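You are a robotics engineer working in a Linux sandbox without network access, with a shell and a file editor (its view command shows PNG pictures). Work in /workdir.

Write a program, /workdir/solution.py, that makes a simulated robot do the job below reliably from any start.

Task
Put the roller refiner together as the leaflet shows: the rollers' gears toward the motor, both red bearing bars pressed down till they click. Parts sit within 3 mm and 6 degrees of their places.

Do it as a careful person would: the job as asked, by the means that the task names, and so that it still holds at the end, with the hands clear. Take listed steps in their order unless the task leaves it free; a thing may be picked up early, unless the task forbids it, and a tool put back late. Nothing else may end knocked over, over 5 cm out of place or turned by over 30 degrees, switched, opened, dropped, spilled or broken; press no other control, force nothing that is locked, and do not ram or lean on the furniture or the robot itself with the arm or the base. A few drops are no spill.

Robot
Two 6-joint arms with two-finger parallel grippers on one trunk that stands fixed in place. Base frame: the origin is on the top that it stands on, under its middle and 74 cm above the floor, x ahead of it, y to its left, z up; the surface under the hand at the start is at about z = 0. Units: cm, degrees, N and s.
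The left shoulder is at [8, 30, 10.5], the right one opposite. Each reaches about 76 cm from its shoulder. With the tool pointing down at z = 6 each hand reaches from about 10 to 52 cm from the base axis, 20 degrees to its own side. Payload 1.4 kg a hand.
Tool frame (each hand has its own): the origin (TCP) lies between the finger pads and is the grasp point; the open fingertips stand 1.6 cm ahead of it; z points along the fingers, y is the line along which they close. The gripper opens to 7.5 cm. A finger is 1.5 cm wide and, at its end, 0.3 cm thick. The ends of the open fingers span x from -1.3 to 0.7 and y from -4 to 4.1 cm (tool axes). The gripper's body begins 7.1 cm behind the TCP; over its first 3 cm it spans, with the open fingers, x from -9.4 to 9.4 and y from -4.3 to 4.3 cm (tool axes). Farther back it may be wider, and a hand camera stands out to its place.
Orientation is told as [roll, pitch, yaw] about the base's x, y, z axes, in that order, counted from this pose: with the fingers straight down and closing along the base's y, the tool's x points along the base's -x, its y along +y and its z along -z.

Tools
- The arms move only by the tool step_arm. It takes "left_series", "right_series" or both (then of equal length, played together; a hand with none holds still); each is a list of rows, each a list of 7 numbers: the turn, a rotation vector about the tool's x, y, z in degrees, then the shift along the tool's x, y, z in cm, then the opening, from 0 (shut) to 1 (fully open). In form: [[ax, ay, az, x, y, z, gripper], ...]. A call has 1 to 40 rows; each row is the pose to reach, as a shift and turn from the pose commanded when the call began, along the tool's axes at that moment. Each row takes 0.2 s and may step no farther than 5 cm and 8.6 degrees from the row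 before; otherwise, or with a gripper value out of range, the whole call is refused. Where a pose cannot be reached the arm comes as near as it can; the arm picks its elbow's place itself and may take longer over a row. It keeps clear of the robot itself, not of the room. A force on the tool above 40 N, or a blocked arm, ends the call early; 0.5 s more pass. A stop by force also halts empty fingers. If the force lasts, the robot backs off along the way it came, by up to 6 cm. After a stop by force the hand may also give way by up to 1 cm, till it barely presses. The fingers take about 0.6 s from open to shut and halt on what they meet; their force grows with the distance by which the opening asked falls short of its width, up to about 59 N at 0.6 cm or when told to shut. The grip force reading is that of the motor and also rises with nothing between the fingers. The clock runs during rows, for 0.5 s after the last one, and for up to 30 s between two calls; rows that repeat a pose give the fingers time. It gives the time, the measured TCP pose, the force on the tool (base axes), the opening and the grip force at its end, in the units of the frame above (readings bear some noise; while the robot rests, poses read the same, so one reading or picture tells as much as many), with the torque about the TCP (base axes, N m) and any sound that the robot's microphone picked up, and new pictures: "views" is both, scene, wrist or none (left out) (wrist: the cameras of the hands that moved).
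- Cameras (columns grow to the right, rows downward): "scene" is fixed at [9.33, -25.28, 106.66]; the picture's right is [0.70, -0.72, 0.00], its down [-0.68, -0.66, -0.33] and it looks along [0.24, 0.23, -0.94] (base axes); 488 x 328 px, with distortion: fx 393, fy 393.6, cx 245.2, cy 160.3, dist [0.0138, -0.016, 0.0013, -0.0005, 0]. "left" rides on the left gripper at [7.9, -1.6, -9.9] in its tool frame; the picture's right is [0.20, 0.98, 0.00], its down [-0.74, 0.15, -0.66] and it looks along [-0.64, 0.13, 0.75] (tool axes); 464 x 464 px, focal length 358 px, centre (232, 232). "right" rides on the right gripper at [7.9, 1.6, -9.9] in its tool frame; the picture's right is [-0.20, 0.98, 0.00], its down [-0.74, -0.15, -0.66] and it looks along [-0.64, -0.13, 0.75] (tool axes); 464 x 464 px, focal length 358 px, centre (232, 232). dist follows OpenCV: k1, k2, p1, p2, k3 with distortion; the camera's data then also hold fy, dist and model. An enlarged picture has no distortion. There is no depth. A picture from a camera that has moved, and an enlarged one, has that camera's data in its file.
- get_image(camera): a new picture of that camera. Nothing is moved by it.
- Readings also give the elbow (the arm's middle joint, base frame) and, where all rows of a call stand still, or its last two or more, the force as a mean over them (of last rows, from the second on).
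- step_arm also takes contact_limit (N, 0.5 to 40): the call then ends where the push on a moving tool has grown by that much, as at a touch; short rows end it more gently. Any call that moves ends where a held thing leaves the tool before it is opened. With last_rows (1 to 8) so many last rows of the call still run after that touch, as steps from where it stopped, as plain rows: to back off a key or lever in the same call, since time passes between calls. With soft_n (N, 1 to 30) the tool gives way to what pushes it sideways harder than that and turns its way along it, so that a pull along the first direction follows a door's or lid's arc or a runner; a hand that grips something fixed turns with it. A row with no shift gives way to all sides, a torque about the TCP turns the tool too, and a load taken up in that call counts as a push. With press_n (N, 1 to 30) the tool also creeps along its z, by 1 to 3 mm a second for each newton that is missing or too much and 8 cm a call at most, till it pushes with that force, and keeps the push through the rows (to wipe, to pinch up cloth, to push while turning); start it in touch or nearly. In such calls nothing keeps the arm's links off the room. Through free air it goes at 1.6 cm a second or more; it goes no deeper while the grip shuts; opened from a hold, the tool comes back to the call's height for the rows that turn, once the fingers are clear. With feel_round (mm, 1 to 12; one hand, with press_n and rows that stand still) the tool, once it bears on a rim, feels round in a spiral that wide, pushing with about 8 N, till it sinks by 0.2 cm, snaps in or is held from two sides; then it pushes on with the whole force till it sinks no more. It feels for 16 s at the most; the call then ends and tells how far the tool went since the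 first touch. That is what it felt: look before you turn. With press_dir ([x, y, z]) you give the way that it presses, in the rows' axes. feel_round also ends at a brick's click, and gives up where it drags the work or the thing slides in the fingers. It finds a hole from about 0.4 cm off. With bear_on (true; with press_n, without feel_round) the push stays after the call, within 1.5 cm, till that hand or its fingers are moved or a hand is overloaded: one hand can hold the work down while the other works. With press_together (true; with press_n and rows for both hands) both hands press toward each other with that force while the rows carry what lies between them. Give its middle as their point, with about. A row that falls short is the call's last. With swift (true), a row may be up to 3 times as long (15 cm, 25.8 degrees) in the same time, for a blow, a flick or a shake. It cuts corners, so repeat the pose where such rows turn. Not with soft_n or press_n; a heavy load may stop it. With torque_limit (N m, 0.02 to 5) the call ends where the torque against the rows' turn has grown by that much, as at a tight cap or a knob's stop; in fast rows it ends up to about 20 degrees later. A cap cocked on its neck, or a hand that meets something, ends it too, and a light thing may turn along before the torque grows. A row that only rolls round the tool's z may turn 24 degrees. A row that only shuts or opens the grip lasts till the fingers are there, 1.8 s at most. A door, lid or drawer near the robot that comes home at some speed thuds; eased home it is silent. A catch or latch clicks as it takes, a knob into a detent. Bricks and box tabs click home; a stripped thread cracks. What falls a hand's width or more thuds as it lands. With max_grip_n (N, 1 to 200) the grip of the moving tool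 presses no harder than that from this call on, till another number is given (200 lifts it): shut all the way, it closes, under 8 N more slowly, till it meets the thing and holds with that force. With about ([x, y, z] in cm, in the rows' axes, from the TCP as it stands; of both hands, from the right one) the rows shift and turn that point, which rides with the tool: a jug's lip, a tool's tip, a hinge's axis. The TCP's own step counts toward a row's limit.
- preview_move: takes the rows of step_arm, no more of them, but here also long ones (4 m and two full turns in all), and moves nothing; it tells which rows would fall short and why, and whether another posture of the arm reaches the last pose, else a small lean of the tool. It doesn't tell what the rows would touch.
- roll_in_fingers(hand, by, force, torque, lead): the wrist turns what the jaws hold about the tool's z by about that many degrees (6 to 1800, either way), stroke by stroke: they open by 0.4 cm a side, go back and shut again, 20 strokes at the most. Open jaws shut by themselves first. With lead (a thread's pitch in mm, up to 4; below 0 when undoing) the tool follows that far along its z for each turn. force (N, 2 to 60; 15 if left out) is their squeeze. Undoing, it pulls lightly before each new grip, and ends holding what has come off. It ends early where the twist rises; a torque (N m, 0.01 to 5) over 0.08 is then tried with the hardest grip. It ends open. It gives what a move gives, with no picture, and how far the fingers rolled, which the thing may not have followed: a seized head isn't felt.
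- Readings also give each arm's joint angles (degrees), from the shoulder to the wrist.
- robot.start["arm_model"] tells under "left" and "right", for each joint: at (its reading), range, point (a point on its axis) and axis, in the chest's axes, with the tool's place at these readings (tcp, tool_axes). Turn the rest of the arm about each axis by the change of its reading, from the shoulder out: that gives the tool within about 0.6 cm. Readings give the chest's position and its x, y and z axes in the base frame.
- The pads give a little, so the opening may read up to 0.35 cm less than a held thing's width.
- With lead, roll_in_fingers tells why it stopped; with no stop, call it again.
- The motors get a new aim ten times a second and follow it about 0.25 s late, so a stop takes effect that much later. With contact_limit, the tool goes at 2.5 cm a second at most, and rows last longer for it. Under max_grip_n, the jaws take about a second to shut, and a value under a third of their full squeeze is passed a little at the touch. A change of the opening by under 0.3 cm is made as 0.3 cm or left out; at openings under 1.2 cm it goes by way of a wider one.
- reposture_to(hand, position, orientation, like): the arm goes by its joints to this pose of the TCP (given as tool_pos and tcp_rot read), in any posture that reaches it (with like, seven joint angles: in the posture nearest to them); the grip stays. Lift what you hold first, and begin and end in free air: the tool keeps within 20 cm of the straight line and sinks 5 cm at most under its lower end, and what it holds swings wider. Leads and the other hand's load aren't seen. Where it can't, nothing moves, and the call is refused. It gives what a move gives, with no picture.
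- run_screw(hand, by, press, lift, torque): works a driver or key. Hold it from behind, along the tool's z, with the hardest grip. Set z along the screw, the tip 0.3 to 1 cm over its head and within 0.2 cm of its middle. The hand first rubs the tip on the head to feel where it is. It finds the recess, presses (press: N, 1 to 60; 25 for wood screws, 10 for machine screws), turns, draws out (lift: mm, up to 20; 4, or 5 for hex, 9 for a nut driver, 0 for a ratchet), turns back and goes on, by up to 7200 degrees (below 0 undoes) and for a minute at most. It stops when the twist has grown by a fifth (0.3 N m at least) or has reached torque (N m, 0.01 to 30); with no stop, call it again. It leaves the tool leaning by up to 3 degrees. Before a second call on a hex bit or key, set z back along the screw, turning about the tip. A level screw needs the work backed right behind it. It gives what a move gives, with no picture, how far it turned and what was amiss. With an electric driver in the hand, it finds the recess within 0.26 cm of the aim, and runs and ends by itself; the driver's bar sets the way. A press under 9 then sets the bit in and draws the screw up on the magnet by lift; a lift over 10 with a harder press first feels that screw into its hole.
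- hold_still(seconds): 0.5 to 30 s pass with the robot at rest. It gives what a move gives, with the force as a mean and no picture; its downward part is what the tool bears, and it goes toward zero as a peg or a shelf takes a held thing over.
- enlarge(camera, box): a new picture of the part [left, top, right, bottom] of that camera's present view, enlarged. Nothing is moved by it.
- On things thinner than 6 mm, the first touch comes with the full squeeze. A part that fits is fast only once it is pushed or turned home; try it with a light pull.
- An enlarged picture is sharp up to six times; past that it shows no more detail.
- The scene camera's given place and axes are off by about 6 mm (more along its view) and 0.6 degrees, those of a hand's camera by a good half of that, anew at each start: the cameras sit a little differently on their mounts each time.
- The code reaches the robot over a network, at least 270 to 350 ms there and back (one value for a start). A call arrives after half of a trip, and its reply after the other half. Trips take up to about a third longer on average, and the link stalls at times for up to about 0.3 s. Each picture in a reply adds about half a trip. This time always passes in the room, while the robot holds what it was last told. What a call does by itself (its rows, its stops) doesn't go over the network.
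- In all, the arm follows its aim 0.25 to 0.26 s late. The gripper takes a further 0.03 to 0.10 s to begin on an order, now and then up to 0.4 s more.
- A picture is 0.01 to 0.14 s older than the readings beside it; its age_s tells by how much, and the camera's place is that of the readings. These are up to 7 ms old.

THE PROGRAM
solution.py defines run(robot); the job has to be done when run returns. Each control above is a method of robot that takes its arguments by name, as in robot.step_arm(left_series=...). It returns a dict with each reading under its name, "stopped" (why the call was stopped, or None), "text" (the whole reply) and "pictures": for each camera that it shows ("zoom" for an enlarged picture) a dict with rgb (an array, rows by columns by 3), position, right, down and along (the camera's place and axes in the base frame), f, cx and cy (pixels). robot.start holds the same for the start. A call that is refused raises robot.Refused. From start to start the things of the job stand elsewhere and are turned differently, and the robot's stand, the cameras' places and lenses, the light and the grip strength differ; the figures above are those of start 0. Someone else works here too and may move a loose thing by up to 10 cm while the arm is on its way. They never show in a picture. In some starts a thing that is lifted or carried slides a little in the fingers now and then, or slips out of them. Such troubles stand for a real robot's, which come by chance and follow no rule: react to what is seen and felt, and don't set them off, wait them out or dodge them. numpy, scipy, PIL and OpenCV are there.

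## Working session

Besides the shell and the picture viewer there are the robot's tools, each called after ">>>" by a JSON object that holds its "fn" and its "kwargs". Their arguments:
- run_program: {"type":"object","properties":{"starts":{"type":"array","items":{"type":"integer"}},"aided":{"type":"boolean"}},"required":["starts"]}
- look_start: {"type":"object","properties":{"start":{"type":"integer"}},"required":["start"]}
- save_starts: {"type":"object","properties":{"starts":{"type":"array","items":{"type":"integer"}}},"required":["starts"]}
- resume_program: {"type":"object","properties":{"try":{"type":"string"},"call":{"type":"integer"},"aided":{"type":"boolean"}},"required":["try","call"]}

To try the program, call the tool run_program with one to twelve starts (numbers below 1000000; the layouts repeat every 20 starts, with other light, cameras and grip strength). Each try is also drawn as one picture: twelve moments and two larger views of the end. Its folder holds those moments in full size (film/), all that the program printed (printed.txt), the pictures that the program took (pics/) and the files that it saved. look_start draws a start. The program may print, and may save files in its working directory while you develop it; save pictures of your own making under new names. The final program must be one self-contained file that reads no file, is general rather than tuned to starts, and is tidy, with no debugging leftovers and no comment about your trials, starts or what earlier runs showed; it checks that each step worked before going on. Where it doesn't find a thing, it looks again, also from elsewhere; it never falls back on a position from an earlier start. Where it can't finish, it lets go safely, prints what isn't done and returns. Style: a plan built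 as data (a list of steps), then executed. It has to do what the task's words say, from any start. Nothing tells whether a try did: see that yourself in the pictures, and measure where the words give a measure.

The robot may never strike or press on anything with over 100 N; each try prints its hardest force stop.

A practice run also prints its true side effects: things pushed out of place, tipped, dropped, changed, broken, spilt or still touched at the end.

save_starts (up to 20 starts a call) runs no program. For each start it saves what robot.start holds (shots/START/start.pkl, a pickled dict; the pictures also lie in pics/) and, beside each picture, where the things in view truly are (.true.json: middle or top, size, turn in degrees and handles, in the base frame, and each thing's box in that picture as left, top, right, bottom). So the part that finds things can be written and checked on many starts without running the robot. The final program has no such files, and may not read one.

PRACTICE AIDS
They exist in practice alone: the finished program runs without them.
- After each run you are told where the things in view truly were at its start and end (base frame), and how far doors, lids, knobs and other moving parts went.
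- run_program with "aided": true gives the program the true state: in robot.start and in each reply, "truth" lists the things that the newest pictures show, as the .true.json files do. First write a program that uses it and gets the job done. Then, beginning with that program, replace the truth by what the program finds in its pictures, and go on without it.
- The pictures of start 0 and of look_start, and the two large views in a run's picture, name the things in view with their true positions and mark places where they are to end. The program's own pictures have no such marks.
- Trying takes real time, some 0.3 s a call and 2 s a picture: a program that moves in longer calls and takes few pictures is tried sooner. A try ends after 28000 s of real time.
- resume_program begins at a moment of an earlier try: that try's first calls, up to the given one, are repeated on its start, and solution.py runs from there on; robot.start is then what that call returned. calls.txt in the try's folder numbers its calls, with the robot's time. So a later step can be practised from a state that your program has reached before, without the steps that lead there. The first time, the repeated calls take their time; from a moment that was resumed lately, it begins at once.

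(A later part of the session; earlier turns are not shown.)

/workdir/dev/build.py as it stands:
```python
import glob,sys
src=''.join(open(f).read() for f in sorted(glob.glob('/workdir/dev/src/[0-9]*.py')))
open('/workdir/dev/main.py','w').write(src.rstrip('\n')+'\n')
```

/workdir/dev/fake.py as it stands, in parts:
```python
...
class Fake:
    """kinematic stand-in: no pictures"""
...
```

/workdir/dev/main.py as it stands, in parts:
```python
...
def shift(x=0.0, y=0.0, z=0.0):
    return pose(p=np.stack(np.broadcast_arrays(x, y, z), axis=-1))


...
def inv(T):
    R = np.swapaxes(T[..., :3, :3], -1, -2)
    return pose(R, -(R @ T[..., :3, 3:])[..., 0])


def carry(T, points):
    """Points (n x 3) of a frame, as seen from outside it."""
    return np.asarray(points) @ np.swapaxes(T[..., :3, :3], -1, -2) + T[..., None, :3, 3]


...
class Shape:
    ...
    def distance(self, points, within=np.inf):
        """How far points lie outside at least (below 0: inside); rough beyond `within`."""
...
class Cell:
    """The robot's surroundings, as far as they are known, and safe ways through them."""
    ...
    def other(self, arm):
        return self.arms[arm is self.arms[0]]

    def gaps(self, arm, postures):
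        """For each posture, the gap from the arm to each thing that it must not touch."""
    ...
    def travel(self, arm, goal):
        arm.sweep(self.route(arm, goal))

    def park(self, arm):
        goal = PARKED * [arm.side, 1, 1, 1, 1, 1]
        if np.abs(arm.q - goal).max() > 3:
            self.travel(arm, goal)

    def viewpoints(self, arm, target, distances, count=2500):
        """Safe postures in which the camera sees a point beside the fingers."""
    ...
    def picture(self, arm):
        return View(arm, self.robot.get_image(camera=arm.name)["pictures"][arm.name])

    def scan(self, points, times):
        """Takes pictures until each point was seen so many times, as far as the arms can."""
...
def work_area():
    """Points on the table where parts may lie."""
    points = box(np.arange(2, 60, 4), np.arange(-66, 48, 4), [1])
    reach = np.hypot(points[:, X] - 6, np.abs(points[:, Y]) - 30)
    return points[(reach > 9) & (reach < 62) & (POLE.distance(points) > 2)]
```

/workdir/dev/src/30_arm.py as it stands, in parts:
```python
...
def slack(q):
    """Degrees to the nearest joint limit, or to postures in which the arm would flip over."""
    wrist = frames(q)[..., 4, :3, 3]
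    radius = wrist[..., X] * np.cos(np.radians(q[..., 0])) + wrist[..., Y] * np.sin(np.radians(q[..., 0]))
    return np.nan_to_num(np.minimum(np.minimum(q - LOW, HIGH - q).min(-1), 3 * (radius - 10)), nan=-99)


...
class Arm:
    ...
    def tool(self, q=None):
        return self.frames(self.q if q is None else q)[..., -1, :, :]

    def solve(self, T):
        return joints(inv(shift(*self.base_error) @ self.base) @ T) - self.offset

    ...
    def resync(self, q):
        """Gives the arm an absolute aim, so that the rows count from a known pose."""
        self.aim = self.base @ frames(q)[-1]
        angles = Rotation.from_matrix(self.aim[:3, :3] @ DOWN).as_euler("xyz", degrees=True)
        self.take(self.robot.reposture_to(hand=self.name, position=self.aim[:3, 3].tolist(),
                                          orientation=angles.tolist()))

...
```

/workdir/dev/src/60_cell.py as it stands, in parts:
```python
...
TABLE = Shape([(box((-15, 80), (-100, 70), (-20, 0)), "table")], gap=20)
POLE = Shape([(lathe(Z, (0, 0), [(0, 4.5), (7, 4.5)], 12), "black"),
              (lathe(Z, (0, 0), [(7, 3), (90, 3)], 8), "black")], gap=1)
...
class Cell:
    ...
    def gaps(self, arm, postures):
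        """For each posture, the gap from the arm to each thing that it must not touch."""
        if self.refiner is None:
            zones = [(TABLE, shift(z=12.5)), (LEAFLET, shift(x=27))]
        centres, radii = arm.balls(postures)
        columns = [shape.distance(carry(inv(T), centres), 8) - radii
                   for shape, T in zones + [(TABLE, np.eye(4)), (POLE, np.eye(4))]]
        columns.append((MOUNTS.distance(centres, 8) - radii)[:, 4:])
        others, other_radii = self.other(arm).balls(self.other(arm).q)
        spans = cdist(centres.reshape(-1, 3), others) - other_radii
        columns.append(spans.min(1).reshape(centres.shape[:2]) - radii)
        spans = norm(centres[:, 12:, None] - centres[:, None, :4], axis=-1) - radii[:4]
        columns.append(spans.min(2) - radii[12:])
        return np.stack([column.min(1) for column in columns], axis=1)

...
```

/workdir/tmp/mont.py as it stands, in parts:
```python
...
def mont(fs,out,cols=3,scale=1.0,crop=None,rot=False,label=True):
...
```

```bash
cd /workdir; cat dev/geo.py; cat tmp/g4.py; cat tmp/e1c.py; cat tmp/mont.py; cat dev/collect.py
```

```text
import cv2
import numpy as np
from scipy.spatial import ConvexHull
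from kin import *

def unit(v): return v/np.linalg.norm(v,axis=-1,keepdims=True)
def carry(T,points): return np.asarray(points)@T[:3,:3].T+T[:3,3]
def turn(w): return Rot.from_rotvec(w,degrees=True).as_matrix()
def box(x,y,z): return np.array([(a,b,c) for a in x for b in y for c in z],float)
def prism(axis,span,outline):
    return np.array([np.insert(np.array(p,float),axis,s) for s in span for p in outline])
def circle(centre,r,n=24):
    a=(np.arange(n)+.5)*2*np.pi/n;r=r*(1+.5*(1/np.cos(np.pi/n)-1))
    return np.c_[centre[0]+r*np.cos(a),centre[1]+r*np.sin(a)]
def lathe(axis,centre,profile,n=24):
    return np.vstack([prism(axis,[s],circle(centre,r,n)) for s,r in profile])
def rounded(x,y,r,n=4):
    out=[]
    for k,(cx,cy) in enumerate([(x[1]-r,y[1]-r),(x[0]+r,y[1]-r),(x[0]+r,y[0]+r),(x[1]-r,y[0]+r)]):
        out+=[(cx+r*np.cos(a),cy+r*np.sin(a)) for a in (k+np.linspace(0,1,n))*np.pi/2]
    return out

class Shape:
    def __init__(s,solids,marks=(),gap=0.2):
        s.solids=solids;s.marks=marks;planes=[];rows=[];base=0
        for pts,paint in solids:
            hull=ConvexHull(pts);eq=hull.equations
            face=np.argmax(np.abs(eq[:,None]-eq[None]).sum(2)<1e-4,axis=1)
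            planes.append(eq[np.unique(face)])
            for f,near in enumerate(hull.neighbors):
                for k,g in enumerate(near):
                    if f<g and face[f]!=face[g]:
                        i,j=np.delete(hull.simplices[f],k);rows.append((base+i,base+j,eq[f,:3],eq[g,:3],paint,False))
            base+=len(pts)
        for pts,normal,paint in marks:
            for i in range(len(pts)):rows.append((base+i,base+(i+1)%len(pts),normal,normal,paint,True))
            base+=len(pts)
        s.planes=np.vstack(planes).astype(np.float32);s.first=np.cumsum([0]+[len(p) for p in planes[:-1]])
        s.V=np.vstack([a[0] for a in solids]+[a[0] for a in marks]);s.corners=np.vstack([a[0] for a in solids])
        i,j,n1,n2,paint,mark=map(np.array,zip(*rows));length=np.linalg.norm(s.V[i]-s.V[j],axis=1)
        edge=np.repeat(np.arange(len(i)),np.maximum(np.round(length/gap),1).astype(int))
        count=np.bincount(edge);t=(np.arange(len(edge))-(np.cumsum(count)-count)[edge]+.5)/count[edge]
        i,j,n1,n2,paint,mark=(a[edge] for a in (i,j,n1,n2,paint,mark));weight=np.minimum(length[edge]/count[edge]/gap,1)
        P=s.V[i]+(s.V[j]-s.V[i])*t[:,None];D=unit(s.V[j]-s.V[i])
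        # an edge that lies flush with, or inside, another solid doesn't show
        a=np.arange(12)*np.pi/6+.26;side=np.cross(D,n1)
        inside=sum((s.depth(P+.03*(np.cos(b)*n1+np.sin(b)*side))<0).astype(int) for b in a)
        keep=mark|((inside!=6)&(inside<11))|((inside==6)&(s.depth(P+.02*n1)>0)&(s.depth(P+.02*n2)>0)&((n1*n2).sum(1)>.8))
        s.i,s.j,s.t,s.P,s.D,s.n1,s.n2,s.paint,s.mark,s.weight,s.hollow=(a[keep] for a in (i,j,t,P,D,n1*1.,n2*1.,paint,mark,weight,inside>6))
        s.sharp=s.mark|((s.n1*s.n2).sum(1)<0.8)
        s.middle=(s.corners.min(0)+s.corners.max(0))/2;s.radius=np.linalg.norm(s.corners-s.middle,axis=1).max()
    def depth(s,P):
        d=P.astype(np.float32)@s.planes[:,:3].T+s.planes[:,3]
        return np.maximum.reduceat(d,s.first,axis=1).min(1)
    def hides(s,eye,P,short=0.06):
        ray=P-eye;L=np.linalg.norm(ray,axis=1);ray=ray/L[:,None];c=s.middle-eye
        near=np.flatnonzero(c@c-(ray@c)**2<s.radius**2);out=np.zeros(len(P),bool)
        if len(near):
            rate=ray[near].astype(np.float32)@s.planes[:,:3].T;rate[rate==0]=1e-9
            t=-(s.planes[:,:3]@eye+s.planes[:,3]+.004).astype(np.float32)/rate
            enter=np.maximum.reduceat(np.where(rate<0,t,0),s.first,axis=1);leave=np.minimum.reduceat(np.where(rate>0,t,1e9),s.first,axis=1)
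            out[near]=((enter<leave)&(enter<L[near,None]-short)).any(1)
        return out
    def seen(s,eye):
        v=eye-s.P;f1=(v*s.n1).sum(1)>0;f2=(v*s.n2).sum(1)>0
        k=np.flatnonzero(np.where(s.hollow,f1|f2,(f1!=f2)|(s.sharp&f1&f2)))
        k=k[~s.hides(eye,s.P[k])]
        return k,((f1!=f2)&~s.hollow)[k]

class View:
    def __init__(s,pic):
        s.rgb=pic['rgb'];s.f=pic['f'];s.c=np.array([pic['cx'],pic['cy']])-.5
        s.T=pose(np.c_[pic['right'],pic['down'],pic['along']],pic['position']);s.T[:3,:3]=Rot.from_matrix(s.T[:3,:3]).as_matrix()
        s.log=np.log(s.rgb.astype(np.float32)+20);s.cache={};s.size=np.array(s.rgb.shape[1::-1])
    def pixel(s,P): return s.c+s.f*P[...,:2]/np.maximum(P[...,2:],.1)
    def tensor(s,blur):
        if blur not in s.cache:
            im=cv2.GaussianBlur(s.log,(0,0),blur)
            gx=cv2.Sobel(im,cv2.CV_32F,1,0,scale=blur/8);gy=cv2.Sobel(im,cv2.CV_32F,0,1,scale=blur/8)
            s.cache[blur]=np.dstack([(gx*gx-gy*gy).sum(2),2*(gx*gy).sum(2)])
        return s.cache[blur]

def sample(im,uv): return cv2.remap(im,np.ascontiguousarray(uv,np.float32),None,cv2.INTER_LINEAR)

def project(view,shape,T,others=(),most=900):
    """T: shape in the camera; others: (shape, pose in camera)"""
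    k,rim=shape.seen(inv(T)[:3,3]);P=carry(T,shape.P[k]);uv=view.pixel(P)
    ok=(P[:,2]>2)&(uv>3).all(1)&(uv<view.size-4).all(1)
    for o,To in others:
        I=inv(To);m=np.flatnonzero(ok);ok[m]=~o.hides(I[:3,3],carry(I,P[m]))
    k,rim,P,uv=k[ok],rim[ok],P[ok],uv[ok]
    d=view.pixel(P+.01*shape.D[k]@T[:3,:3].T)-uv;L=np.linalg.norm(d,axis=1)+1e-9
    n=np.c_[-d[:,1],d[:,0]]/L[:,None];w=shape.weight[k]*np.minimum(L/.01*P[:,2]/view.f,1)
    out=view.pixel(P+.01*(shape.n1[k]+shape.n2[k])@T[:3,:3].T)-uv;n*=np.where((out*n).sum(1)<0,-1,1)[:,None]
    m=np.flatnonzero(w>.1)
    if len(m)>most:m=m[np.linspace(0,len(m)-1,most).astype(int)]
    return k[m],rim[m],P[m],uv[m],n[m],w[m]

def edges_near(view,uv,n,reach,blur,keep=3):
    step=blur*.7;s=np.arange(-int(reach/step)-1,int(reach/step)+2)*step
    t=np.c_[-n[:,1],n[:,0]];J=view.tensor(blur);r=0
    for side in (-2,0,2):
        r=r+sample(J,uv[:,None]+s[None,:,None]*n[:,None]+side*blur*t[:,None])
    r=np.sqrt(np.maximum(r[...,0]*(n[:,:1]**2-n[:,1:]**2)+r[...,1]*2*n[:,:1]*n[:,1:],0)/3)
    a,b,c=r[:,:-2],r[:,1:-1],r[:,2:]
    peak=np.where((b>a)&(b>=c),b,0);at=s[1:-1]+step*np.clip(.5*(a-c)/np.minimum(a-2*b+c,-1e-9),-.5,.5)
    best=np.argsort(-peak/(peak+.03)*np.exp(-.5*(at/reach)**2),axis=1)[:,:keep]
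    g=np.take_along_axis(peak,best,1)
    return np.take_along_axis(at,best,1),g**2/(g**2+.02**2)*(.6+.4*g/(g+.15))

def jacobian(view,P,n,centre):
    g=view.f/P[:,2:]*np.c_[n,-(n*P[:,:2]).sum(1)/P[:,2]]
    return np.c_[np.cross(P-centre,g)*np.pi/180,g],g
def nudge(T,x,centre):
    R=turn(x[:3]);return pose(R,centre-R@centre+x[3:])@T
def match(at,strength,d,sigma):
    p=strength*np.exp(-.5*((at-d[:,None])/sigma)**2);total=p.sum(1)
    return (p*at).sum(1)/(total+1e-9),total/(total+.25)

def track(view,shape,T,others=(),stages=((24,3.),(12,2.),(6,1.2),(3,1.2)),spread=(4,1.)):
    for reach,blur in stages:
        k,rim,P,uv,n,w=project(view,shape,T,others)
        if len(k)<10:return T,0
        at,st=edges_near(view,uv,n,reach,blur);centre=carry(T,shape.middle);J,_=jacobian(view,P,n,centre);x=np.zeros(6)
        for sigma in np.geomspace(reach*.6,max(reach*.2,.8),8):
            goal,m=match(at,st,J@x,sigma);W=w*m/sigma**2
            x=np.linalg.solve(J.T@(J*W[:,None])+np.diag(np.repeat(spread,3)**-2.)*5,J.T@(W*goal))
        T=nudge(T,x,centre)
    return T,(w*match(at,st,J@x,1.2)[1]).sum()/w.sum()/.8

def search(view,shape,Ts,window,others=(),scale=4,top=3):
    small=cv2.resize(view.log,None,fx=1/scale,fy=1/scale,interpolation=cv2.INTER_AREA)
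    im=cv2.GaussianBlur(small,(0,0),.8);gx=cv2.Sobel(im,cv2.CV_32F,1,0,scale=.1);gy=cv2.Sobel(im,cv2.CV_32F,0,1,scale=.1)
    A,B=(gx*gx-gy*gy).sum(2),2*(gx*gy).sum(2);maps=[];W=int(window/scale)
    for b in range(12):
        a=b*np.pi/6;g=np.maximum(A*np.cos(a)+B*np.sin(a)-.5*np.hypot(A,B),0)*2;g=g/(g+.03**2)
        g=cv2.GaussianBlur(cv2.dilate(g,np.ones((3,3))),(0,0),1);maps.append(np.pad(g-.7*cv2.blur(g,(21,21)),W+2))
    out=[]
    for T in Ts:
        k,rim,P,uv,n,w=project(view,shape,T,others,300)
        if len(k)<10:continue
        b=np.round(np.arctan2(n[:,1],n[:,0])/np.pi*12).astype(int)%12;px=np.round((uv+.5)/scale-.5).astype(int)+2;S=0
        for (u,v),bb,ww in zip(px,b,w):S=S+ww*maps[bb][v:v+2*W+1,u:u+2*W+1]
        v,u=np.unravel_index(np.argmax(S),S.shape);c=uv.mean(0);a0=unit(np.r_[(c-view.c)/view.f,1]);a1=unit(np.r_[(c+scale*np.array([u-W,v-W])-view.c)/view.f,1])
        out.append((S[v,u]/w.sum(),pose(turn(np.degrees(np.cross(a0,a1))))@T))
    out.sort(key=lambda a:-a[0]);return out[:top]
import sys;sys.path[:0]=['/workdir/dev','/workdir/tmp']
from fitpar import *
P,ps=pickle.load(open('tmp/p_grip2.pkl','rb'))
def grip(p,o):
    S=[]
    for s in (-1,1):
        sec=lambda z,f,b,i,t:box((b,f),(s*(o/2+i),s*(o/2+t)),(z,))
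        A=[sec(*(p[k+str(n)] for k in 'zfbit')) for n in range(4)]+[sec(p['z4'],p['f3'],p['b4'],p['i3'],p['t3']),sec(p['z5'],p['f5'],p['b4'],p['i5'],p['t5'])]
        for a,b in zip(A,A[1:]):S.append((np.vstack([a,b]),'dark'))
    return S,[]
sh=Shape(*grip(P,7.5),gap=.08)
for h in ('right','left'):
  A=[]
  for s in range(20):
    st=pickle.load(open(f'shots/{s}/start.pkl','rb'));v=View(st['pictures'][h]);T0=inv(v.T)@read_pose(st,h);T=T0
    for reach,blur in ((12,1.5),(8,1.),(5,1.),(3,.8),(2,.8)):
        k,rim,Q,uv,n,w=project(v,sh,T,(),3000);m=rim&(sh.P[k,2]>-5.8)&(uv[:,1]<380);k,Q,uv,n,w=k[m],Q[m],uv[m],n[m],w[m]
        at,stg=edges_near(v,uv,n,reach,blur);c=np.zeros(3);J,_=jacobian(v,Q,n,c);x=np.zeros(6)
        for sigma in np.geomspace(reach*.6,max(reach*.2,.5),8):
            goal,m=match(at,stg,J@x,sigma);W=w*m/sigma**2
            x=np.linalg.solve(J.T@(J*W[:,None])+np.diag([1,1,1,10,10,10]),J.T@(W*goal))
        T=nudge(T,x,c)
    a=np.r_[inv(T0)[:3,3],rv(inv(T0)[:3,:3]),inv(T)[:3,3],rv(inv(T)[:3,:3])];A.append(a);print(s,a[:6],a[6:],round((w*m).sum()/w.sum()/.8,2),v.f,v.pixel(carry(T,[0,0,1.6])))
  A=np.array(A);print(np.median(A,0),A.std(0),(A[:,6:]-A[:,:6]).std(0),sep='\n')
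import sys;sys.path[:0]=['/workdir/dev','/workdir/tmp']
from fitpar import *
from scipy.optimize import least_squares
E=pose(turn([.04,1.43,.1]),(.1,.03,-.1))
X={'right':E@pose(turn([-30.77,-37.09,96.41]),[7.64,1.56,-9.53]),'left':E@pose(turn([-35.13,-28.67,73.91]),[8.,-2.03,-9.83])}
obs=[]
for n,ids in dict(refiner=range(12),roller=range(12,17),pan=range(17,21),hopper=range(21,27),chute=range(27,35),bar=range(35,41)).items():
    p=pickle.load(open(f'tmp/p_{n}.pkl','rb'));
    if len(p)==2:
        ids,p=(p if isinstance(p[0][0],int) else p[::-1]) if not isinstance(p[0],range) else p
    if n!='roller':obs+=[(n,L[i],T) for i,T in zip(ids,p)]
names=sorted({o[0] for o in obs});W0={}
for n,l,T in obs:W0.setdefault(n,read_pose(l['r'],l['cam'])@X[l['cam']]@T)
W0['refiner']=pose(None,(25,-1.5,.9))
MASS=[(1,(0,0,13),1.47),(2,(-5,0,12),.98),(3,(0,0,5),.47),(4,(0,0,0),.4),(5,(0,0,6),.5)]
AX=[2,1,1,1,0,2]
def torque(h,q):
    C=chain(h,q);t=np.zeros(6)
    for k,c,m in MASS:
        p=carry(C[k],np.array(c,float))
        for j in range(k+1):t[j]+=np.cross(p-C[j][:3,3],[0,0,-9.81*m])@C[j][:3,AX[j]]/100
    return t
TQ=[torque(l['cam'],read_q(l['r'],l['cam'])) for n,l,T in obs]
def dp(x):return pose(turn(x[:3]),x[3:])
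def res(x,mode,show=False):
    r=[];P={h:x[24*i:24*i+24] for i,h in enumerate(BASE)};O=x[48:].reshape(-1,6)
    for (n,l,T),tq in zip(obs,TQ):
        h=l['cam'];p=P[h];q=read_q(l['r'],h);q=q+p[:6]+p[6:12]*tq+p[12:18]*np.sign(tq.round(3))
        D=inv(W0[n]@dp(O[names.index(n)]))@fk(h,q)@X[h]@dp(p[18:])@T
        e=np.r_[rv(D[:3,:3]),D[:3,3]];r+=list(e/([.2]*3+[.08]*3)/(1 if n=='refiner' else 2))
        if show:print(n,h,tq,e)
    for p in P.values():r+=list(p/np.repeat([3,mode[0],mode[1],.2,.1],[6,6,6,3,3]))
    k=names.index('refiner');r+=list(O[k]/[.01,.01,3,3,3,.01])
    return np.array(r)
import sys
for mode in ((1e-3,1e-3),(2,1e-3),(2,1)):
    s=least_squares(res,np.zeros(48+6*len(names)),args=(mode,),loss='soft_l1',x_scale='jac',max_nfev=30);print(mode,s.cost);print(s.x[:54].reshape(-1,6));
    if mode==(2,1e-3):res(s.x,mode,True)

    for n,o in zip(names,s.x[48:].reshape(-1,6)):W=W0[n]@dp(o);print(n,carry(W,make(n).middle),W[:3,3],Rot.from_matrix(W[:3,:3]).as_euler('xyz',degrees=True))
import sys
from PIL import Image, ImageDraw
def mont(fs,out,cols=3,scale=1.0,crop=None,rot=False,label=True):
    ims=[Image.open(f).convert('RGB') if isinstance(f,str) else f for f in fs]
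    if crop: ims=[i.crop(crop) for i in ims]
    if rot: ims=[i.rotate(180) for i in ims]
    if scale!=1: ims=[i.resize((int(i.width*scale),int(i.height*scale)),Image.LANCZOS) for i in ims]
    w=max(i.width for i in ims);h=max(i.height for i in ims)
    im=Image.new('RGB',(w*cols,h*((len(ims)+cols-1)//cols)))
    for k,i in enumerate(ims):
        if label and isinstance(fs[k],str): ImageDraw.Draw(i).text((2,2),fs[k].split('/')[-1],fill=(255,255,0))
        im.paste(i,(w*(k%cols),h*(k//cols)))
    im.save(out)
if __name__=='__main__':
    mont(sys.argv[4:],sys.argv[1],int(sys.argv[2]),float(sys.argv[3]))
from mv import *
from PIL import Image
def campose(c): return pose(np.c_[c['right'],c['down'],c['along']],c['position'])
def safe(h,q,zmin):
    C=chain(h,q);T=C[-1]
    pts=np.array([[x,y,z,1] for x,y,z in [(0,4,1.6),(0,-4,1.6),(9.5,3,-9),(9.5,-3,-9),(-8,9,-7),(-8,-9,-7),(0,9,-7),(0,-9,-7)]])@T.T
    pts=np.r_[pts[:,:3],[c[:3,3] for c in C[2:]]]
    if (pts[:,2]<zmin).any():return False
    w=rz(-q[0])@(C[4][:3,3]-BASE[h])
    if w[0]<12 or q[1]<-45 or q[2]>140 or q[2]<25:return False
    if (np.hypot(pts[:8,0]-BASE[h][0],pts[:8,1]-BASE[h][1])<13).any():return False
    if (pts[:,0]>50+np.clip(pts[:,2],0,30)*0.3).any():return False
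    if (np.hypot(pts[:,0],pts[:,1])<14).any():return False
    s=1 if h=='left' else -1
    if (s*pts[:,1]<-14).any():return False
    return True
def views(g,h,X,target,n,dist,zmin,rng,tries=30000):
    c=[]
    for k in range(tries):
        d=rng.normal(size=3);d[2]=-abs(d[2])-0.15;d/=np.linalg.norm(d)
        cam=np.array(target)-d*rng.uniform(*dist)
        ray=np.array([rng.uniform(-.2,.2),rng.uniform(-.38,-.25),1]);ray/=np.linalg.norm(ray)
        R=Rot.from_rotvec(d*rng.uniform(-np.pi,np.pi)).as_matrix()@Rot.align_vectors([d],[ray])[0].as_matrix()
        q=ik(h,pose(R,cam)@inv(X),4)
        if q is not None and abs(q[4])<55 and safe(h,q,zmin):c.append((d,q))
        if len(c)>300:break
    if not c:return []
    out=[min(c,key=lambda a:a[0][2])]
    while len(out)<n: out.append(max(c,key=lambda a:min(np.linalg.norm(a[0]-b[0]) for b in out)))
    return [q for d,q in out]
def travel(g,h,q,zmin,rng):
    q0=ik(h,g.cmd[h],-20)
    def ok(a,b):return all(safe(h,a+(b-a)*t,zmin-1) for t in np.linspace(0.1,1,15))
    if ok(q0,q):g.goq(h,q);return True
    for k in range(300):
        m=(q0+q)/2+rng.normal(size=6)*[15,20,20,20,10,10]
        if (m>LO+3).all() and (m<HI-3).all() and ok(q0,m) and ok(m,q):g.goq(h,m);g.goq(h,q);return True
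    return False
def collect(robot,jobs):
    g=Rig(robot);rng=np.random.default_rng(1);X={}
    park={'left':np.array([35,0,70,60,0,0.]),'right':np.array([-35,0,70,60,0,0.])}
    for h in BASE:
        X[h]=inv(g.cmd[h])@campose(robot.start['pictures'][h])
        T=g.cmd[h].copy();T[2,3]+=2;g.sync(h,T);g.goq(h,park[h])
    things=robot.start['truth']
    for h,name,idx,n,dist,zmin,tiles in jobs:
        th=[t for t in things if t['name']==name][idx]
        for q in views(g,h,X[h],th['centre'],n,dist,zmin,rng):
            if not travel(g,h,q,zmin,rng):print('no path');continue
            g.r=robot.hold_still(seconds=0.5)
            c=g.shot(h,tag=f'{name}{idx}')
            p=(np.array(th['centre'])-c['position'])@campose(c)[:3,:3];u=232+c['f']*p[:2]/p[2];rad=c['f']*(np.linalg.norm(th['size'])/2+1)/p[2]+10
            s=464//tiles;big=np.array(Image.fromarray(c['rgb']).resize((464*tiles,464*tiles),Image.BICUBIC))
            for i in range(tiles):
                for j in range(tiles):
                    if i*s>260 or np.hypot(max(abs((j+.5)*s-u[0])-s/2,0),max(abs((i+.5)*s-u[1])-s/2,0))>rad*.85:continue
                    z=robot.enlarge(camera=h,box=[j*s,i*s,(j+1)*s,(i+1)*s])['pictures']['zoom']
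                    assert abs(z['f']-tiles*c['f'])<1 and abs(z['cx']-(232-j*s)*tiles)<.6,(z['f'],z['cx'],z['cy'],i,j)
                    big[i*464:(i+1)*464,j*464:(j+1)*464]=z['rgb']
            g.log[-1]['big']=dict(c,rgb=big,f=c['f']*tiles,cx=232*tiles,cy=232*tiles);g.save()
        travel(g,h,park[h],zmin,rng)
    g.save()
```

View /workdir/start0/pics/000_scene.png

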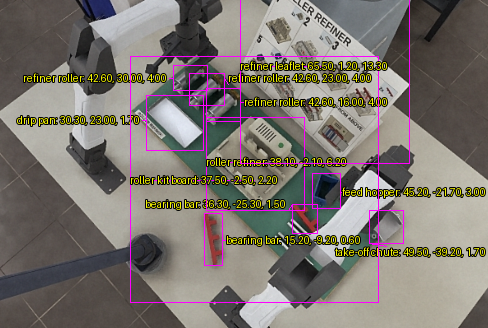

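```bash
cd /workdir; cat > tmp/t2.py <<'E'
import sys,time;sys.path.insert(0,'/workdir/dev')
from fake import *
np.set_printoptions(precision=1,suppress=True,linewidth=200)
r=Fake(0);c=m.Cell(r)
for a in c.arms:
    a.resync(a.solve(m.shift(z=2)@a.tool()))
    P=np.linspace(a.q,m.PARKED*[a.side,1,1,1,1,1],12)
    print(np.c_[c.gaps(a,P),m.slack(P),a.tool(P)[:,:3,3]])
E
python3 dev/build.py; python3 tmp/t2.py
```

```text
[[-0.7  5.  11.8 20.5 17.9 45.1  7.7  2.7 38.9 29.7 13.7]
 [-0.5  6.9 12.  20.8 16.5 47.   7.9  4.  38.3 31.5 15.3]
 [-0.3  5.1 12.2 21.  15.1 49.   8.   5.3 37.5 33.3 16.8]
 [-0.1  3.5 12.4 21.1 13.5 50.5  8.1  6.6 36.6 34.9 18.2]
 [-0.1  4.5 12.4 21.2 11.9 50.6  8.3  7.9 35.5 36.5 19.6]
 [-0.   5.6 12.5 21.2 12.5 50.7  8.4  9.2 34.2 37.9 20.9]
 [-0.   5.9 12.5 20.9 13.  50.6  8.6 10.5 32.9 39.2 22.1]
 [-0.   6.3 12.5 20.2 13.4 50.5  8.7 11.8 31.4 40.3 23.2]
 [-0.1  6.6 12.4 19.2 13.6 50.3  8.8 13.1 29.9 41.3 24.2]
 [-0.3  8.6 12.2 18.1 13.2 49.7  8.7 14.4 28.3 42.1 25.2]
 [-0.4 10.6 12.1 16.8 11.8 49.   8.6 15.7 26.6 42.8 26. ]
 [-0.7 12.6 11.8 15.3 11.3 48.   8.4 17.  25.  43.3 26.8]]
[[ -0.8   5.4  11.7  20.5  18.   45.1   7.1   0.1  38.8 -29.6  14.3]
 [ -0.5   7.3  12.   20.8  16.6  47.    7.5   1.6  38.2 -31.5  15.8]
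 [ -0.3   5.5  12.2  21.   15.1  48.9   7.6   3.2  37.5 -33.2  17.3]
 [ -0.2   3.8  12.3  21.1  13.5  50.5   7.8   4.7  36.5 -34.9  18.7]
 [ -0.1   4.7  12.4  21.2  12.4  50.6   8.    6.2  35.4 -36.4  20. ]
 [ -0.    5.6  12.5  21.2  12.9  50.7   8.2   7.8  34.2 -37.8  21.2]
 [ -0.    5.9  12.5  21.   13.3  50.6   8.4   9.3  32.8 -39.1  22.4]
 [ -0.    6.3  12.5  20.3  13.6  50.6   8.6  10.9  31.3 -40.3  23.4]
 [ -0.1   6.6  12.4  19.3  13.8  50.3   8.8  12.4  29.8 -41.2  24.4]
 [ -0.3   8.6  12.2  18.1  13.3  49.7   8.7  13.9  28.2 -42.1  25.3]
 [ -0.4  10.6  12.1  16.8  11.8  49.    8.5  15.5  26.6 -42.7  26.1]
 [ -0.7  12.6  11.8  15.3  11.3  47.9   8.4  17.   25.  -43.3  26.8]]
```

```bash
cd /workdir; python3 - <<'E'
import re
p='dev/src/60_cell.py';s=open(p).read()
s=s.replace("""        columns = [shape.distance(carry(inv(T), centres), 8) - radii
                   for shape, T in zones + [(TABLE, np.eye(4)), (POLE, np.eye(4))]]
""","""        columns = [(shape.distance(carry(inv(T), centres), 8) - radii)[:, 2:]
                   for shape, T in zones + [(TABLE, np.eye(4)), (POLE, np.eye(4))]]
""")
open(p,'w').write(s)
E
python3 dev/build.py; python3 tmp/t1.py
```

```text
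392 20 337 0.5498740673065186
left [-10.1 -27.1 100.1  81.7  20.4 -71.7] [16.6 14.1 37.4]
left [  39.8  -17.5  121.7   64.9   54.7 -110.3] [33.1 37.2 34.2]
left [ 46.7 -18.9  98.   80.5  40.2 -97.5] [30.2 36.  42.6]
left [-38.  -16.  115.9  82.7  32.8 -61.4] [ 9.5 10.3 31.3]
left [ 35.1 -17.3 107.   77.2   4.5 -62.1] [26.8 29.7 28.1]
left [   0.4   -7.2   97.    71.9   40.4 -102.1] [34.6 16.9 39.3]
left [-43.3 -17.   91.8  79.7  -1.1 -91.2] [14.9  4.8 35.6]
left [ -91.6  -39.6  120.3   74.1   -4.3 -103.8] [-5.6 11.9 28.8]
left [-14.4 -36.9 126.6  71.2 -39.8 105.3] [22.6 40.  33.9]
left [-68.3 -19.8 125.8  60.1 -60.5  92.4] [23.4 18.5 34.3]
right [-93.1  -3.2 114.5  82.  -60.4  53.6] [ 16.1 -50.   34. ]
right [-56.  -17.8 117.6  83.6 -53.1  64.9] [ 24.9 -35.6  35.9]
right [-59.  -18.8  97.7  75.  -13.8 103.2] [ 30.  -44.8  37.8]
right [  2.7 -11.2 101.9  83.1 -34.4 101.1] [ 31.2 -15.2  36.2]
right [-80.3 -38.5 118.7  81.7  -8.5  46.2] [ 17.7 -33.1  27.2]
right [-30.8 -17.  101.6  75.7 -38.9  56.8] [ 25.2 -26.3  37.1]
right [-73.5 -24.2 117.2  84.3 -19.8 112.6] [ 24.3 -47.9  29.3]
right [-42.7 -28.  110.4  51.9 -14.4 106.4] [ 32.6 -37.2  38.6]
right [ 25.5 -10.   99.   83.8 -24.   85.2] [20.9 -7.3 34.6]
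right [ 21.6  -0.2  89.4  49.  -14.   76.2] [31.  -5.4 34.1]
2223323333544212233222222222 
22255544446653322223333433222
22556654345563332233344433322
25565555565554454233334333222
35545666666457344343333333223
34446566666576232333344443323
34445656666465343334244433322
33434457666745444456354323432
33342354555644433445444335443
32332335455555443432442244443
12122234456445434321223244423
211   114553444221   32223211
11     1223344441     2222222
10     2222  4221     2212222
00     222    111     2112221
392 20 336 0.4714639186859131
left [-10.6 -27.  100.   81.6  20.2 -72.2] [16.6 14.1 37.4]
left [  39.6  -17.2  121.5   64.7   54.7 -110.6] [33.1 37.2 34.2]
left [ 46.4 -18.7  97.8  80.4  40.2 -97.9] [30.2 36.  42.6]
left [-42.3 -35.6 111.8  84.9  34.6 -28.2] [ 0.9 21.6 32.3]
left [ 34.7 -17.2 107.   77.2   4.5 -62.6] [26.8 29.7 28.1]
left [ 12.3  11.4  97.2  48.7  57.7 -90.1] [41.8 25.4 34.3]
left [-38.4 -16.  115.7  82.6  32.9 -61.8] [ 9.5 10.3 31.3]
left [ -2.8 -32.8 114.3  81.2  -6.2 -46.7] [13.5 20.4 25.8]
left [ 42.5  10.6  78.   79.2  35.2 -98.4] [41.4 44.  37.8]
left [  1.8  18.5  70.8  74.1  42.  -78.9] [41.4 17.5 37.7]
right [-64.3 -13.5  95.5  82.8 -42.8  80.6] [ 26.8 -42.   41.7]
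right [-23.9 -40.7 119.1  67.3 -38.3 102. ] [ 24.2 -23.6  39. ]
right [-50.8 -36.2 118.1  75.2 -11.5  87.8] [ 25.9 -33.3  30.9]
right [ 11.5 -26.5 116.6  80.3 -15.  107.7] [ 24.6 -13.5  29.9]
right [-46.8 -28.4 107.5  77.6  -7.4 115. ] [ 30.  -39.3  34.9]
right [-46.6   3.1  98.1  66.7 -51.7  99.3] [ 37.5 -45.1  36.3]
right [-39.1   1.5  90.2  63.3  -5.   52.6] [ 34.  -38.2  27.8]
right [ 41.3 -36.7 117.7  81.3  -4.7 110.7] [12.6 -9.1 30.4]
right [-76.6 -39.3 115.6  77.7  12.5 -66.8] [ -3.9 -39.1  29.3]
right [ 53.1 -22.6 109.9  81.8  -0.5 -63.5] [ 20.9 -27.   26.9]
2222433333322212222222332222 
22245543344433322222232223222
22445664344443322222222122222
24445766554444322233222222122
34334554345433323433332222221
35545553554554444433333243433
45445554554664354433555544443
44334444332345342234455445432
33333322233235544336652345442
33322224224344554225542334432
12232123324333544225433234332
222   123343335441   12323322
11     1222334444     2333322
10     1222  2344     2233332
00     122    221     1233222
```

```bash
cd /workdir; cat > dev/wrap.py <<'E'
import pickle,time,traceback,sys,os
class Logger:
    def __init__(s,robot):
        s._r=robot;s.start=robot.start;s.Refused=robot.Refused;s.log=[('start',{},robot.start)];s.t=time.time()
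    def __getattr__(s,name):
        f=getattr(s._r,name)
        def call(**k):
            try:r=f(**k)
            except s.Refused as e:
                s.log.append((name,k,e.args));raise
            s.log.append((name,k,r));return r
        return call
    def save(s,**extra):
        pickle.dump(dict(log=s.log,**extra),open('log.pkl','wb'))
        print('calls',len(s.log),'pics',sum(n in('get_image','enlarge') for n,_,_ in s.log),'real',round(time.time()-s.t),'cpu',round(time.process_time()))
class Diverged(BaseException):pass
class Replay:
    class Refused(Exception):pass
    def __init__(s,folder):
        s.data=pickle.load(open(folder+'/log.pkl','rb'));s.log=s.data['log'];s.start=s.log[0][2];s.i=0
    def __getattr__(s,name):
        def call(**k):
            s.i+=1
            if s.i>=len(s.log) or s.log[s.i][0]!=name:raise Diverged(s.i)
            r=s.log[s.i][2]
            if isinstance(r,tuple):raise s.Refused(*r)
            return r
        return call
E
cat > solution.py <<'E'
import sys;sys.path.insert(0,'/workdir/dev')
import numpy as np, main as m, wrap
def run(robot):
    r=wrap.Logger(robot);V=[];C=[]
    try:
        c=m.Cell(r)
        for a in c.arms:a.resync(a.solve(m.shift(z=2)@a.tool()));c.park(a)
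        V=c.scan(m.work_area(),2)
        ref=[t for t in robot.start['truth'] if t['name']=='roller refiner'][0]
        for a in c.arms:
            c.park(c.other(a))
            P=c.viewpoints(a,np.array(ref['centre']),(24,36),6000);chosen=[P[0]]
            for k in range(4):chosen.append(P[m.cdist(P,chosen).min(1).argmax()])
            for q in chosen:
                c.travel(a,q);C.append(c.picture(a))
        c.park(a)
    finally:
        r.save(n=len(V))
E
python3 - <<'E'
import pickle,json
print(json.load(open('/workdir/shots/0/pics/000_scene.true.json')) if __import__('os').path.exists('/workdir/shots/0/pics/000_scene.true.json') else __import__('os').listdir('/workdir/shots/0'))
E
```

```text
{'time_s': 0.0, 'things': [{'name': 'drip pan', 'centre': [30.3, 23.0, 1.7], 'size': [17.0, 7.4, 1.6], 'yaw': -90.0, 'tilt': 0, 'foot_top_z': [0.9, 2.5], 'box': [146, 95, 203, 150]}, {'name': 'refiner roller', 'centre': [42.6, 16.0, 4.0], 'size': [4.0, 4.0, 11.8], 'yaw': -90.0, 'tilt': 90, 'foot_top_z': [2.0, 6.0], 'box': [206, 88, 240, 121]}, {'name': 'refiner roller', 'centre': [42.6, 23.0, 4.0], 'size': [4.0, 4.0, 11.8], 'yaw': -90.0, 'tilt': 90, 'foot_top_z': [2.0, 6.0], 'box': [189, 73, 224, 105]}, {'name': 'refiner roller', 'centre': [42.6, 30.0, 4.0], 'size': [4.0, 4.0, 11.8], 'yaw': -90.0, 'tilt': 90, 'foot_top_z': [2.0, 6.0], 'box': [173, 65, 207, 90]}, {'name': 'feed hopper', 'centre': [45.2, -21.7, 3.0], 'size': [5.4, 9.9, 4.2], 'yaw': -66.0, 'tilt': 0, 'foot_top_z': [0.9, 5.1], 'box': [312, 173, 340, 208]}, {'name': 'take-off chute', 'centre': [49.5, -39.2, 1.7], 'size': [6.3, 9.9, 4.1], 'yaw': 82.0, 'tilt': 21, 'foot_top_z': [-1.5, 4.9], 'box': [369, 210, 403, 243]}, {'name': 'bearing bar', 'centre': [36.3, -25.3, 1.5], 'size': [13.6, 1.2, 2.9], 'yaw': -99.0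, 'tilt': 90, 'foot_top_z': [0.9, 2.1], 'box': [292, 204, 317, 233]}, {'name': 'bearing bar', 'centre': [15.2, -9.2, 0.6], 'size': [13.6, 1.2, 2.9], 'yaw': -123.0, 'tilt': 90, 'foot_top_z': [0.0, 1.2], 'box': [204, 213, 222, 265]}, {'name': 'roller refiner', 'centre': [38.1, -2.1, 6.2], 'size': [21.8, 18.8, 10.6], 'yaw': -90.0, 'tilt': 0, 'foot_top_z': [0.9, 11.5], 'box': [206, 117, 304, 210]}, {'name': 'roller kit board', 'centre': [37.5, -2.5, 2.2], 'size': [76.0, 28.0, 4.3], 'yaw': -90.0, 'tilt': 0, 'foot_top_z': [0.0, 4.3], 'box': [130, 56, 378, 302]}, {'name': 'refiner leaflet', 'centre': [65.5, 1.2, 13.3], 'size': [42.0, 19.3, 26.5], 'yaw': -93.0, 'tilt': 0, 'foot_top_z': [0.0, 26.5], 'box': [240, -7, 409, 163]}]}
```

>>> {"fn": "run_program", "kwargs": {"starts": [0,1], "aided": true}}

```text
start 0: the program ran to its end; ended at 193 s after 70 calls; force stops 0; side effects: none; picture: runs/011_start0/film.png
truly, at the start (base frame, cm): drip pan middle [30.3, 23.0, 1.7], turned -90.0 degrees; refiner roller middle [42.6, 16.0, 4.0], turned -90.0 degrees; refiner roller middle [42.6, 23.0, 4.0], turned -90.0 degrees; refiner roller middle [42.6, 30.0, 4.0], turned -90.0 degrees; feed hopper middle [45.2, -21.7, 3.0], turned -66.0 degrees; take-off chute middle [49.5, -39.2, 1.7], turned 82.0 degrees; bearing bar middle [36.3, -25.3, 1.5], turned -99.0 degrees; bearing bar middle [15.2, -9.2, 0.6], turned -123.0 degrees; roller refiner middle [38.1, -2.1, 6.2], turned -90.0 degrees; roller kit board middle [37.5, -2.5, 2.2], turned -90.0 degrees; refiner leaflet middle [65.5, 1.2, 13.3], turned -93.0 degrees
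truly, at the end (base frame, cm): drip pan middle [30.3, 23.0, 1.7], turned -90.0 degrees; refiner roller middle [42.6, 16.0, 4.0], turned -90.0 degrees; refiner roller middle [42.6, 23.0, 4.0], turned -90.0 degrees; refiner roller middle [42.6, 30.0, 4.0], turned -90.0 degrees; feed hopper middle [45.2, -21.7, 3.0], turned -66.0 degrees; take-off chute middle [49.5, -39.2, 1.7], turned 82.0 degrees; bearing bar middle [36.3, -25.3, 1.5], turned -99.0 degrees; bearing bar middle [15.2, -9.2, 0.6], turned -123.0 degrees
calls 71 pics 30 real 125 cpu 2

start 1: the program ran to its end; ended at 190 s after 69 calls; force stops 0; side effects: none; picture: runs/011_start1/film.png
truly, at the start (base frame, cm): drip pan middle [21.1, 12.7, 1.4], turned -92.0 degrees; refiner roller middle [42.6, 6.0, 4.0], turned -90.0 degrees; refiner roller middle [42.6, 13.0, 4.0], turned -90.0 degrees; refiner roller middle [42.6, 20.0, 4.0], turned -90.0 degrees; feed hopper middle [54.4, -29.5, 2.2], turned 0.0 degrees; take-off chute middle [45.3, -50.6, 1.6], turned -37.0 degrees; bearing bar middle [32.5, -36.5, 2.4], turned -90.0 degrees; bearing bar middle [21.5, -43.1, 1.2], turned -126.0 degrees; roller refiner middle [38.1, -12.1, 6.2], turned -90.0 degrees; roller kit board middle [37.5, -12.5, 2.2], turned -90.0 degrees
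truly, at the end (base frame, cm): drip pan middle [21.1, 12.7, 1.4], turned -92.0 degrees; refiner roller middle [42.6, 6.0, 4.0], turned -90.0 degrees; refiner roller middle [42.6, 13.0, 4.0], turned -90.0 degrees; refiner roller middle [42.6, 20.0, 4.0], turned -90.0 degrees; feed hopper middle [54.4, -29.5, 2.2], turned 0.0 degrees; take-off chute middle [45.3, -50.6, 1.6], turned -37.0 degrees; bearing bar middle [32.5, -36.5, 2.4], turned -90.0 degrees; bearing bar middle [21.5, -43.1, 1.2], turned -126.0 degrees; roller refiner middle [38.1, -12.1, 6.2], turned -90.0 degrees; roller kit board middle [37.5, -12.5, 2.2], turned -90.0 degrees
calls 70 pics 30 real 123 cpu 1
```

```bash
cd /workdir; cat > tmp/sheet.py <<'E'
import sys,pickle;sys.path[:0]=['/workdir/tmp']
from mont import *
L=pickle.load(open(sys.argv[1]+'/log.pkl','rb'))['log']
ims=[Image.fromarray(next(iter(r['pictures'].values()))['rgb']) for n,k,r in L if n in('get_image','enlarge')]
a,b=(int(sys.argv[2]),int(sys.argv[3])) if len(sys.argv)>2 else (0,99)
mont(ims[a:b],'/workdir/tmp/m0.png',int(sys.argv[4]) if len(sys.argv)>4 else 6,float(sys.argv[5]) if len(sys.argv)>5 else .7)
E
python3 tmp/sheet.py runs/011_start1
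```

```text
(no output)
```

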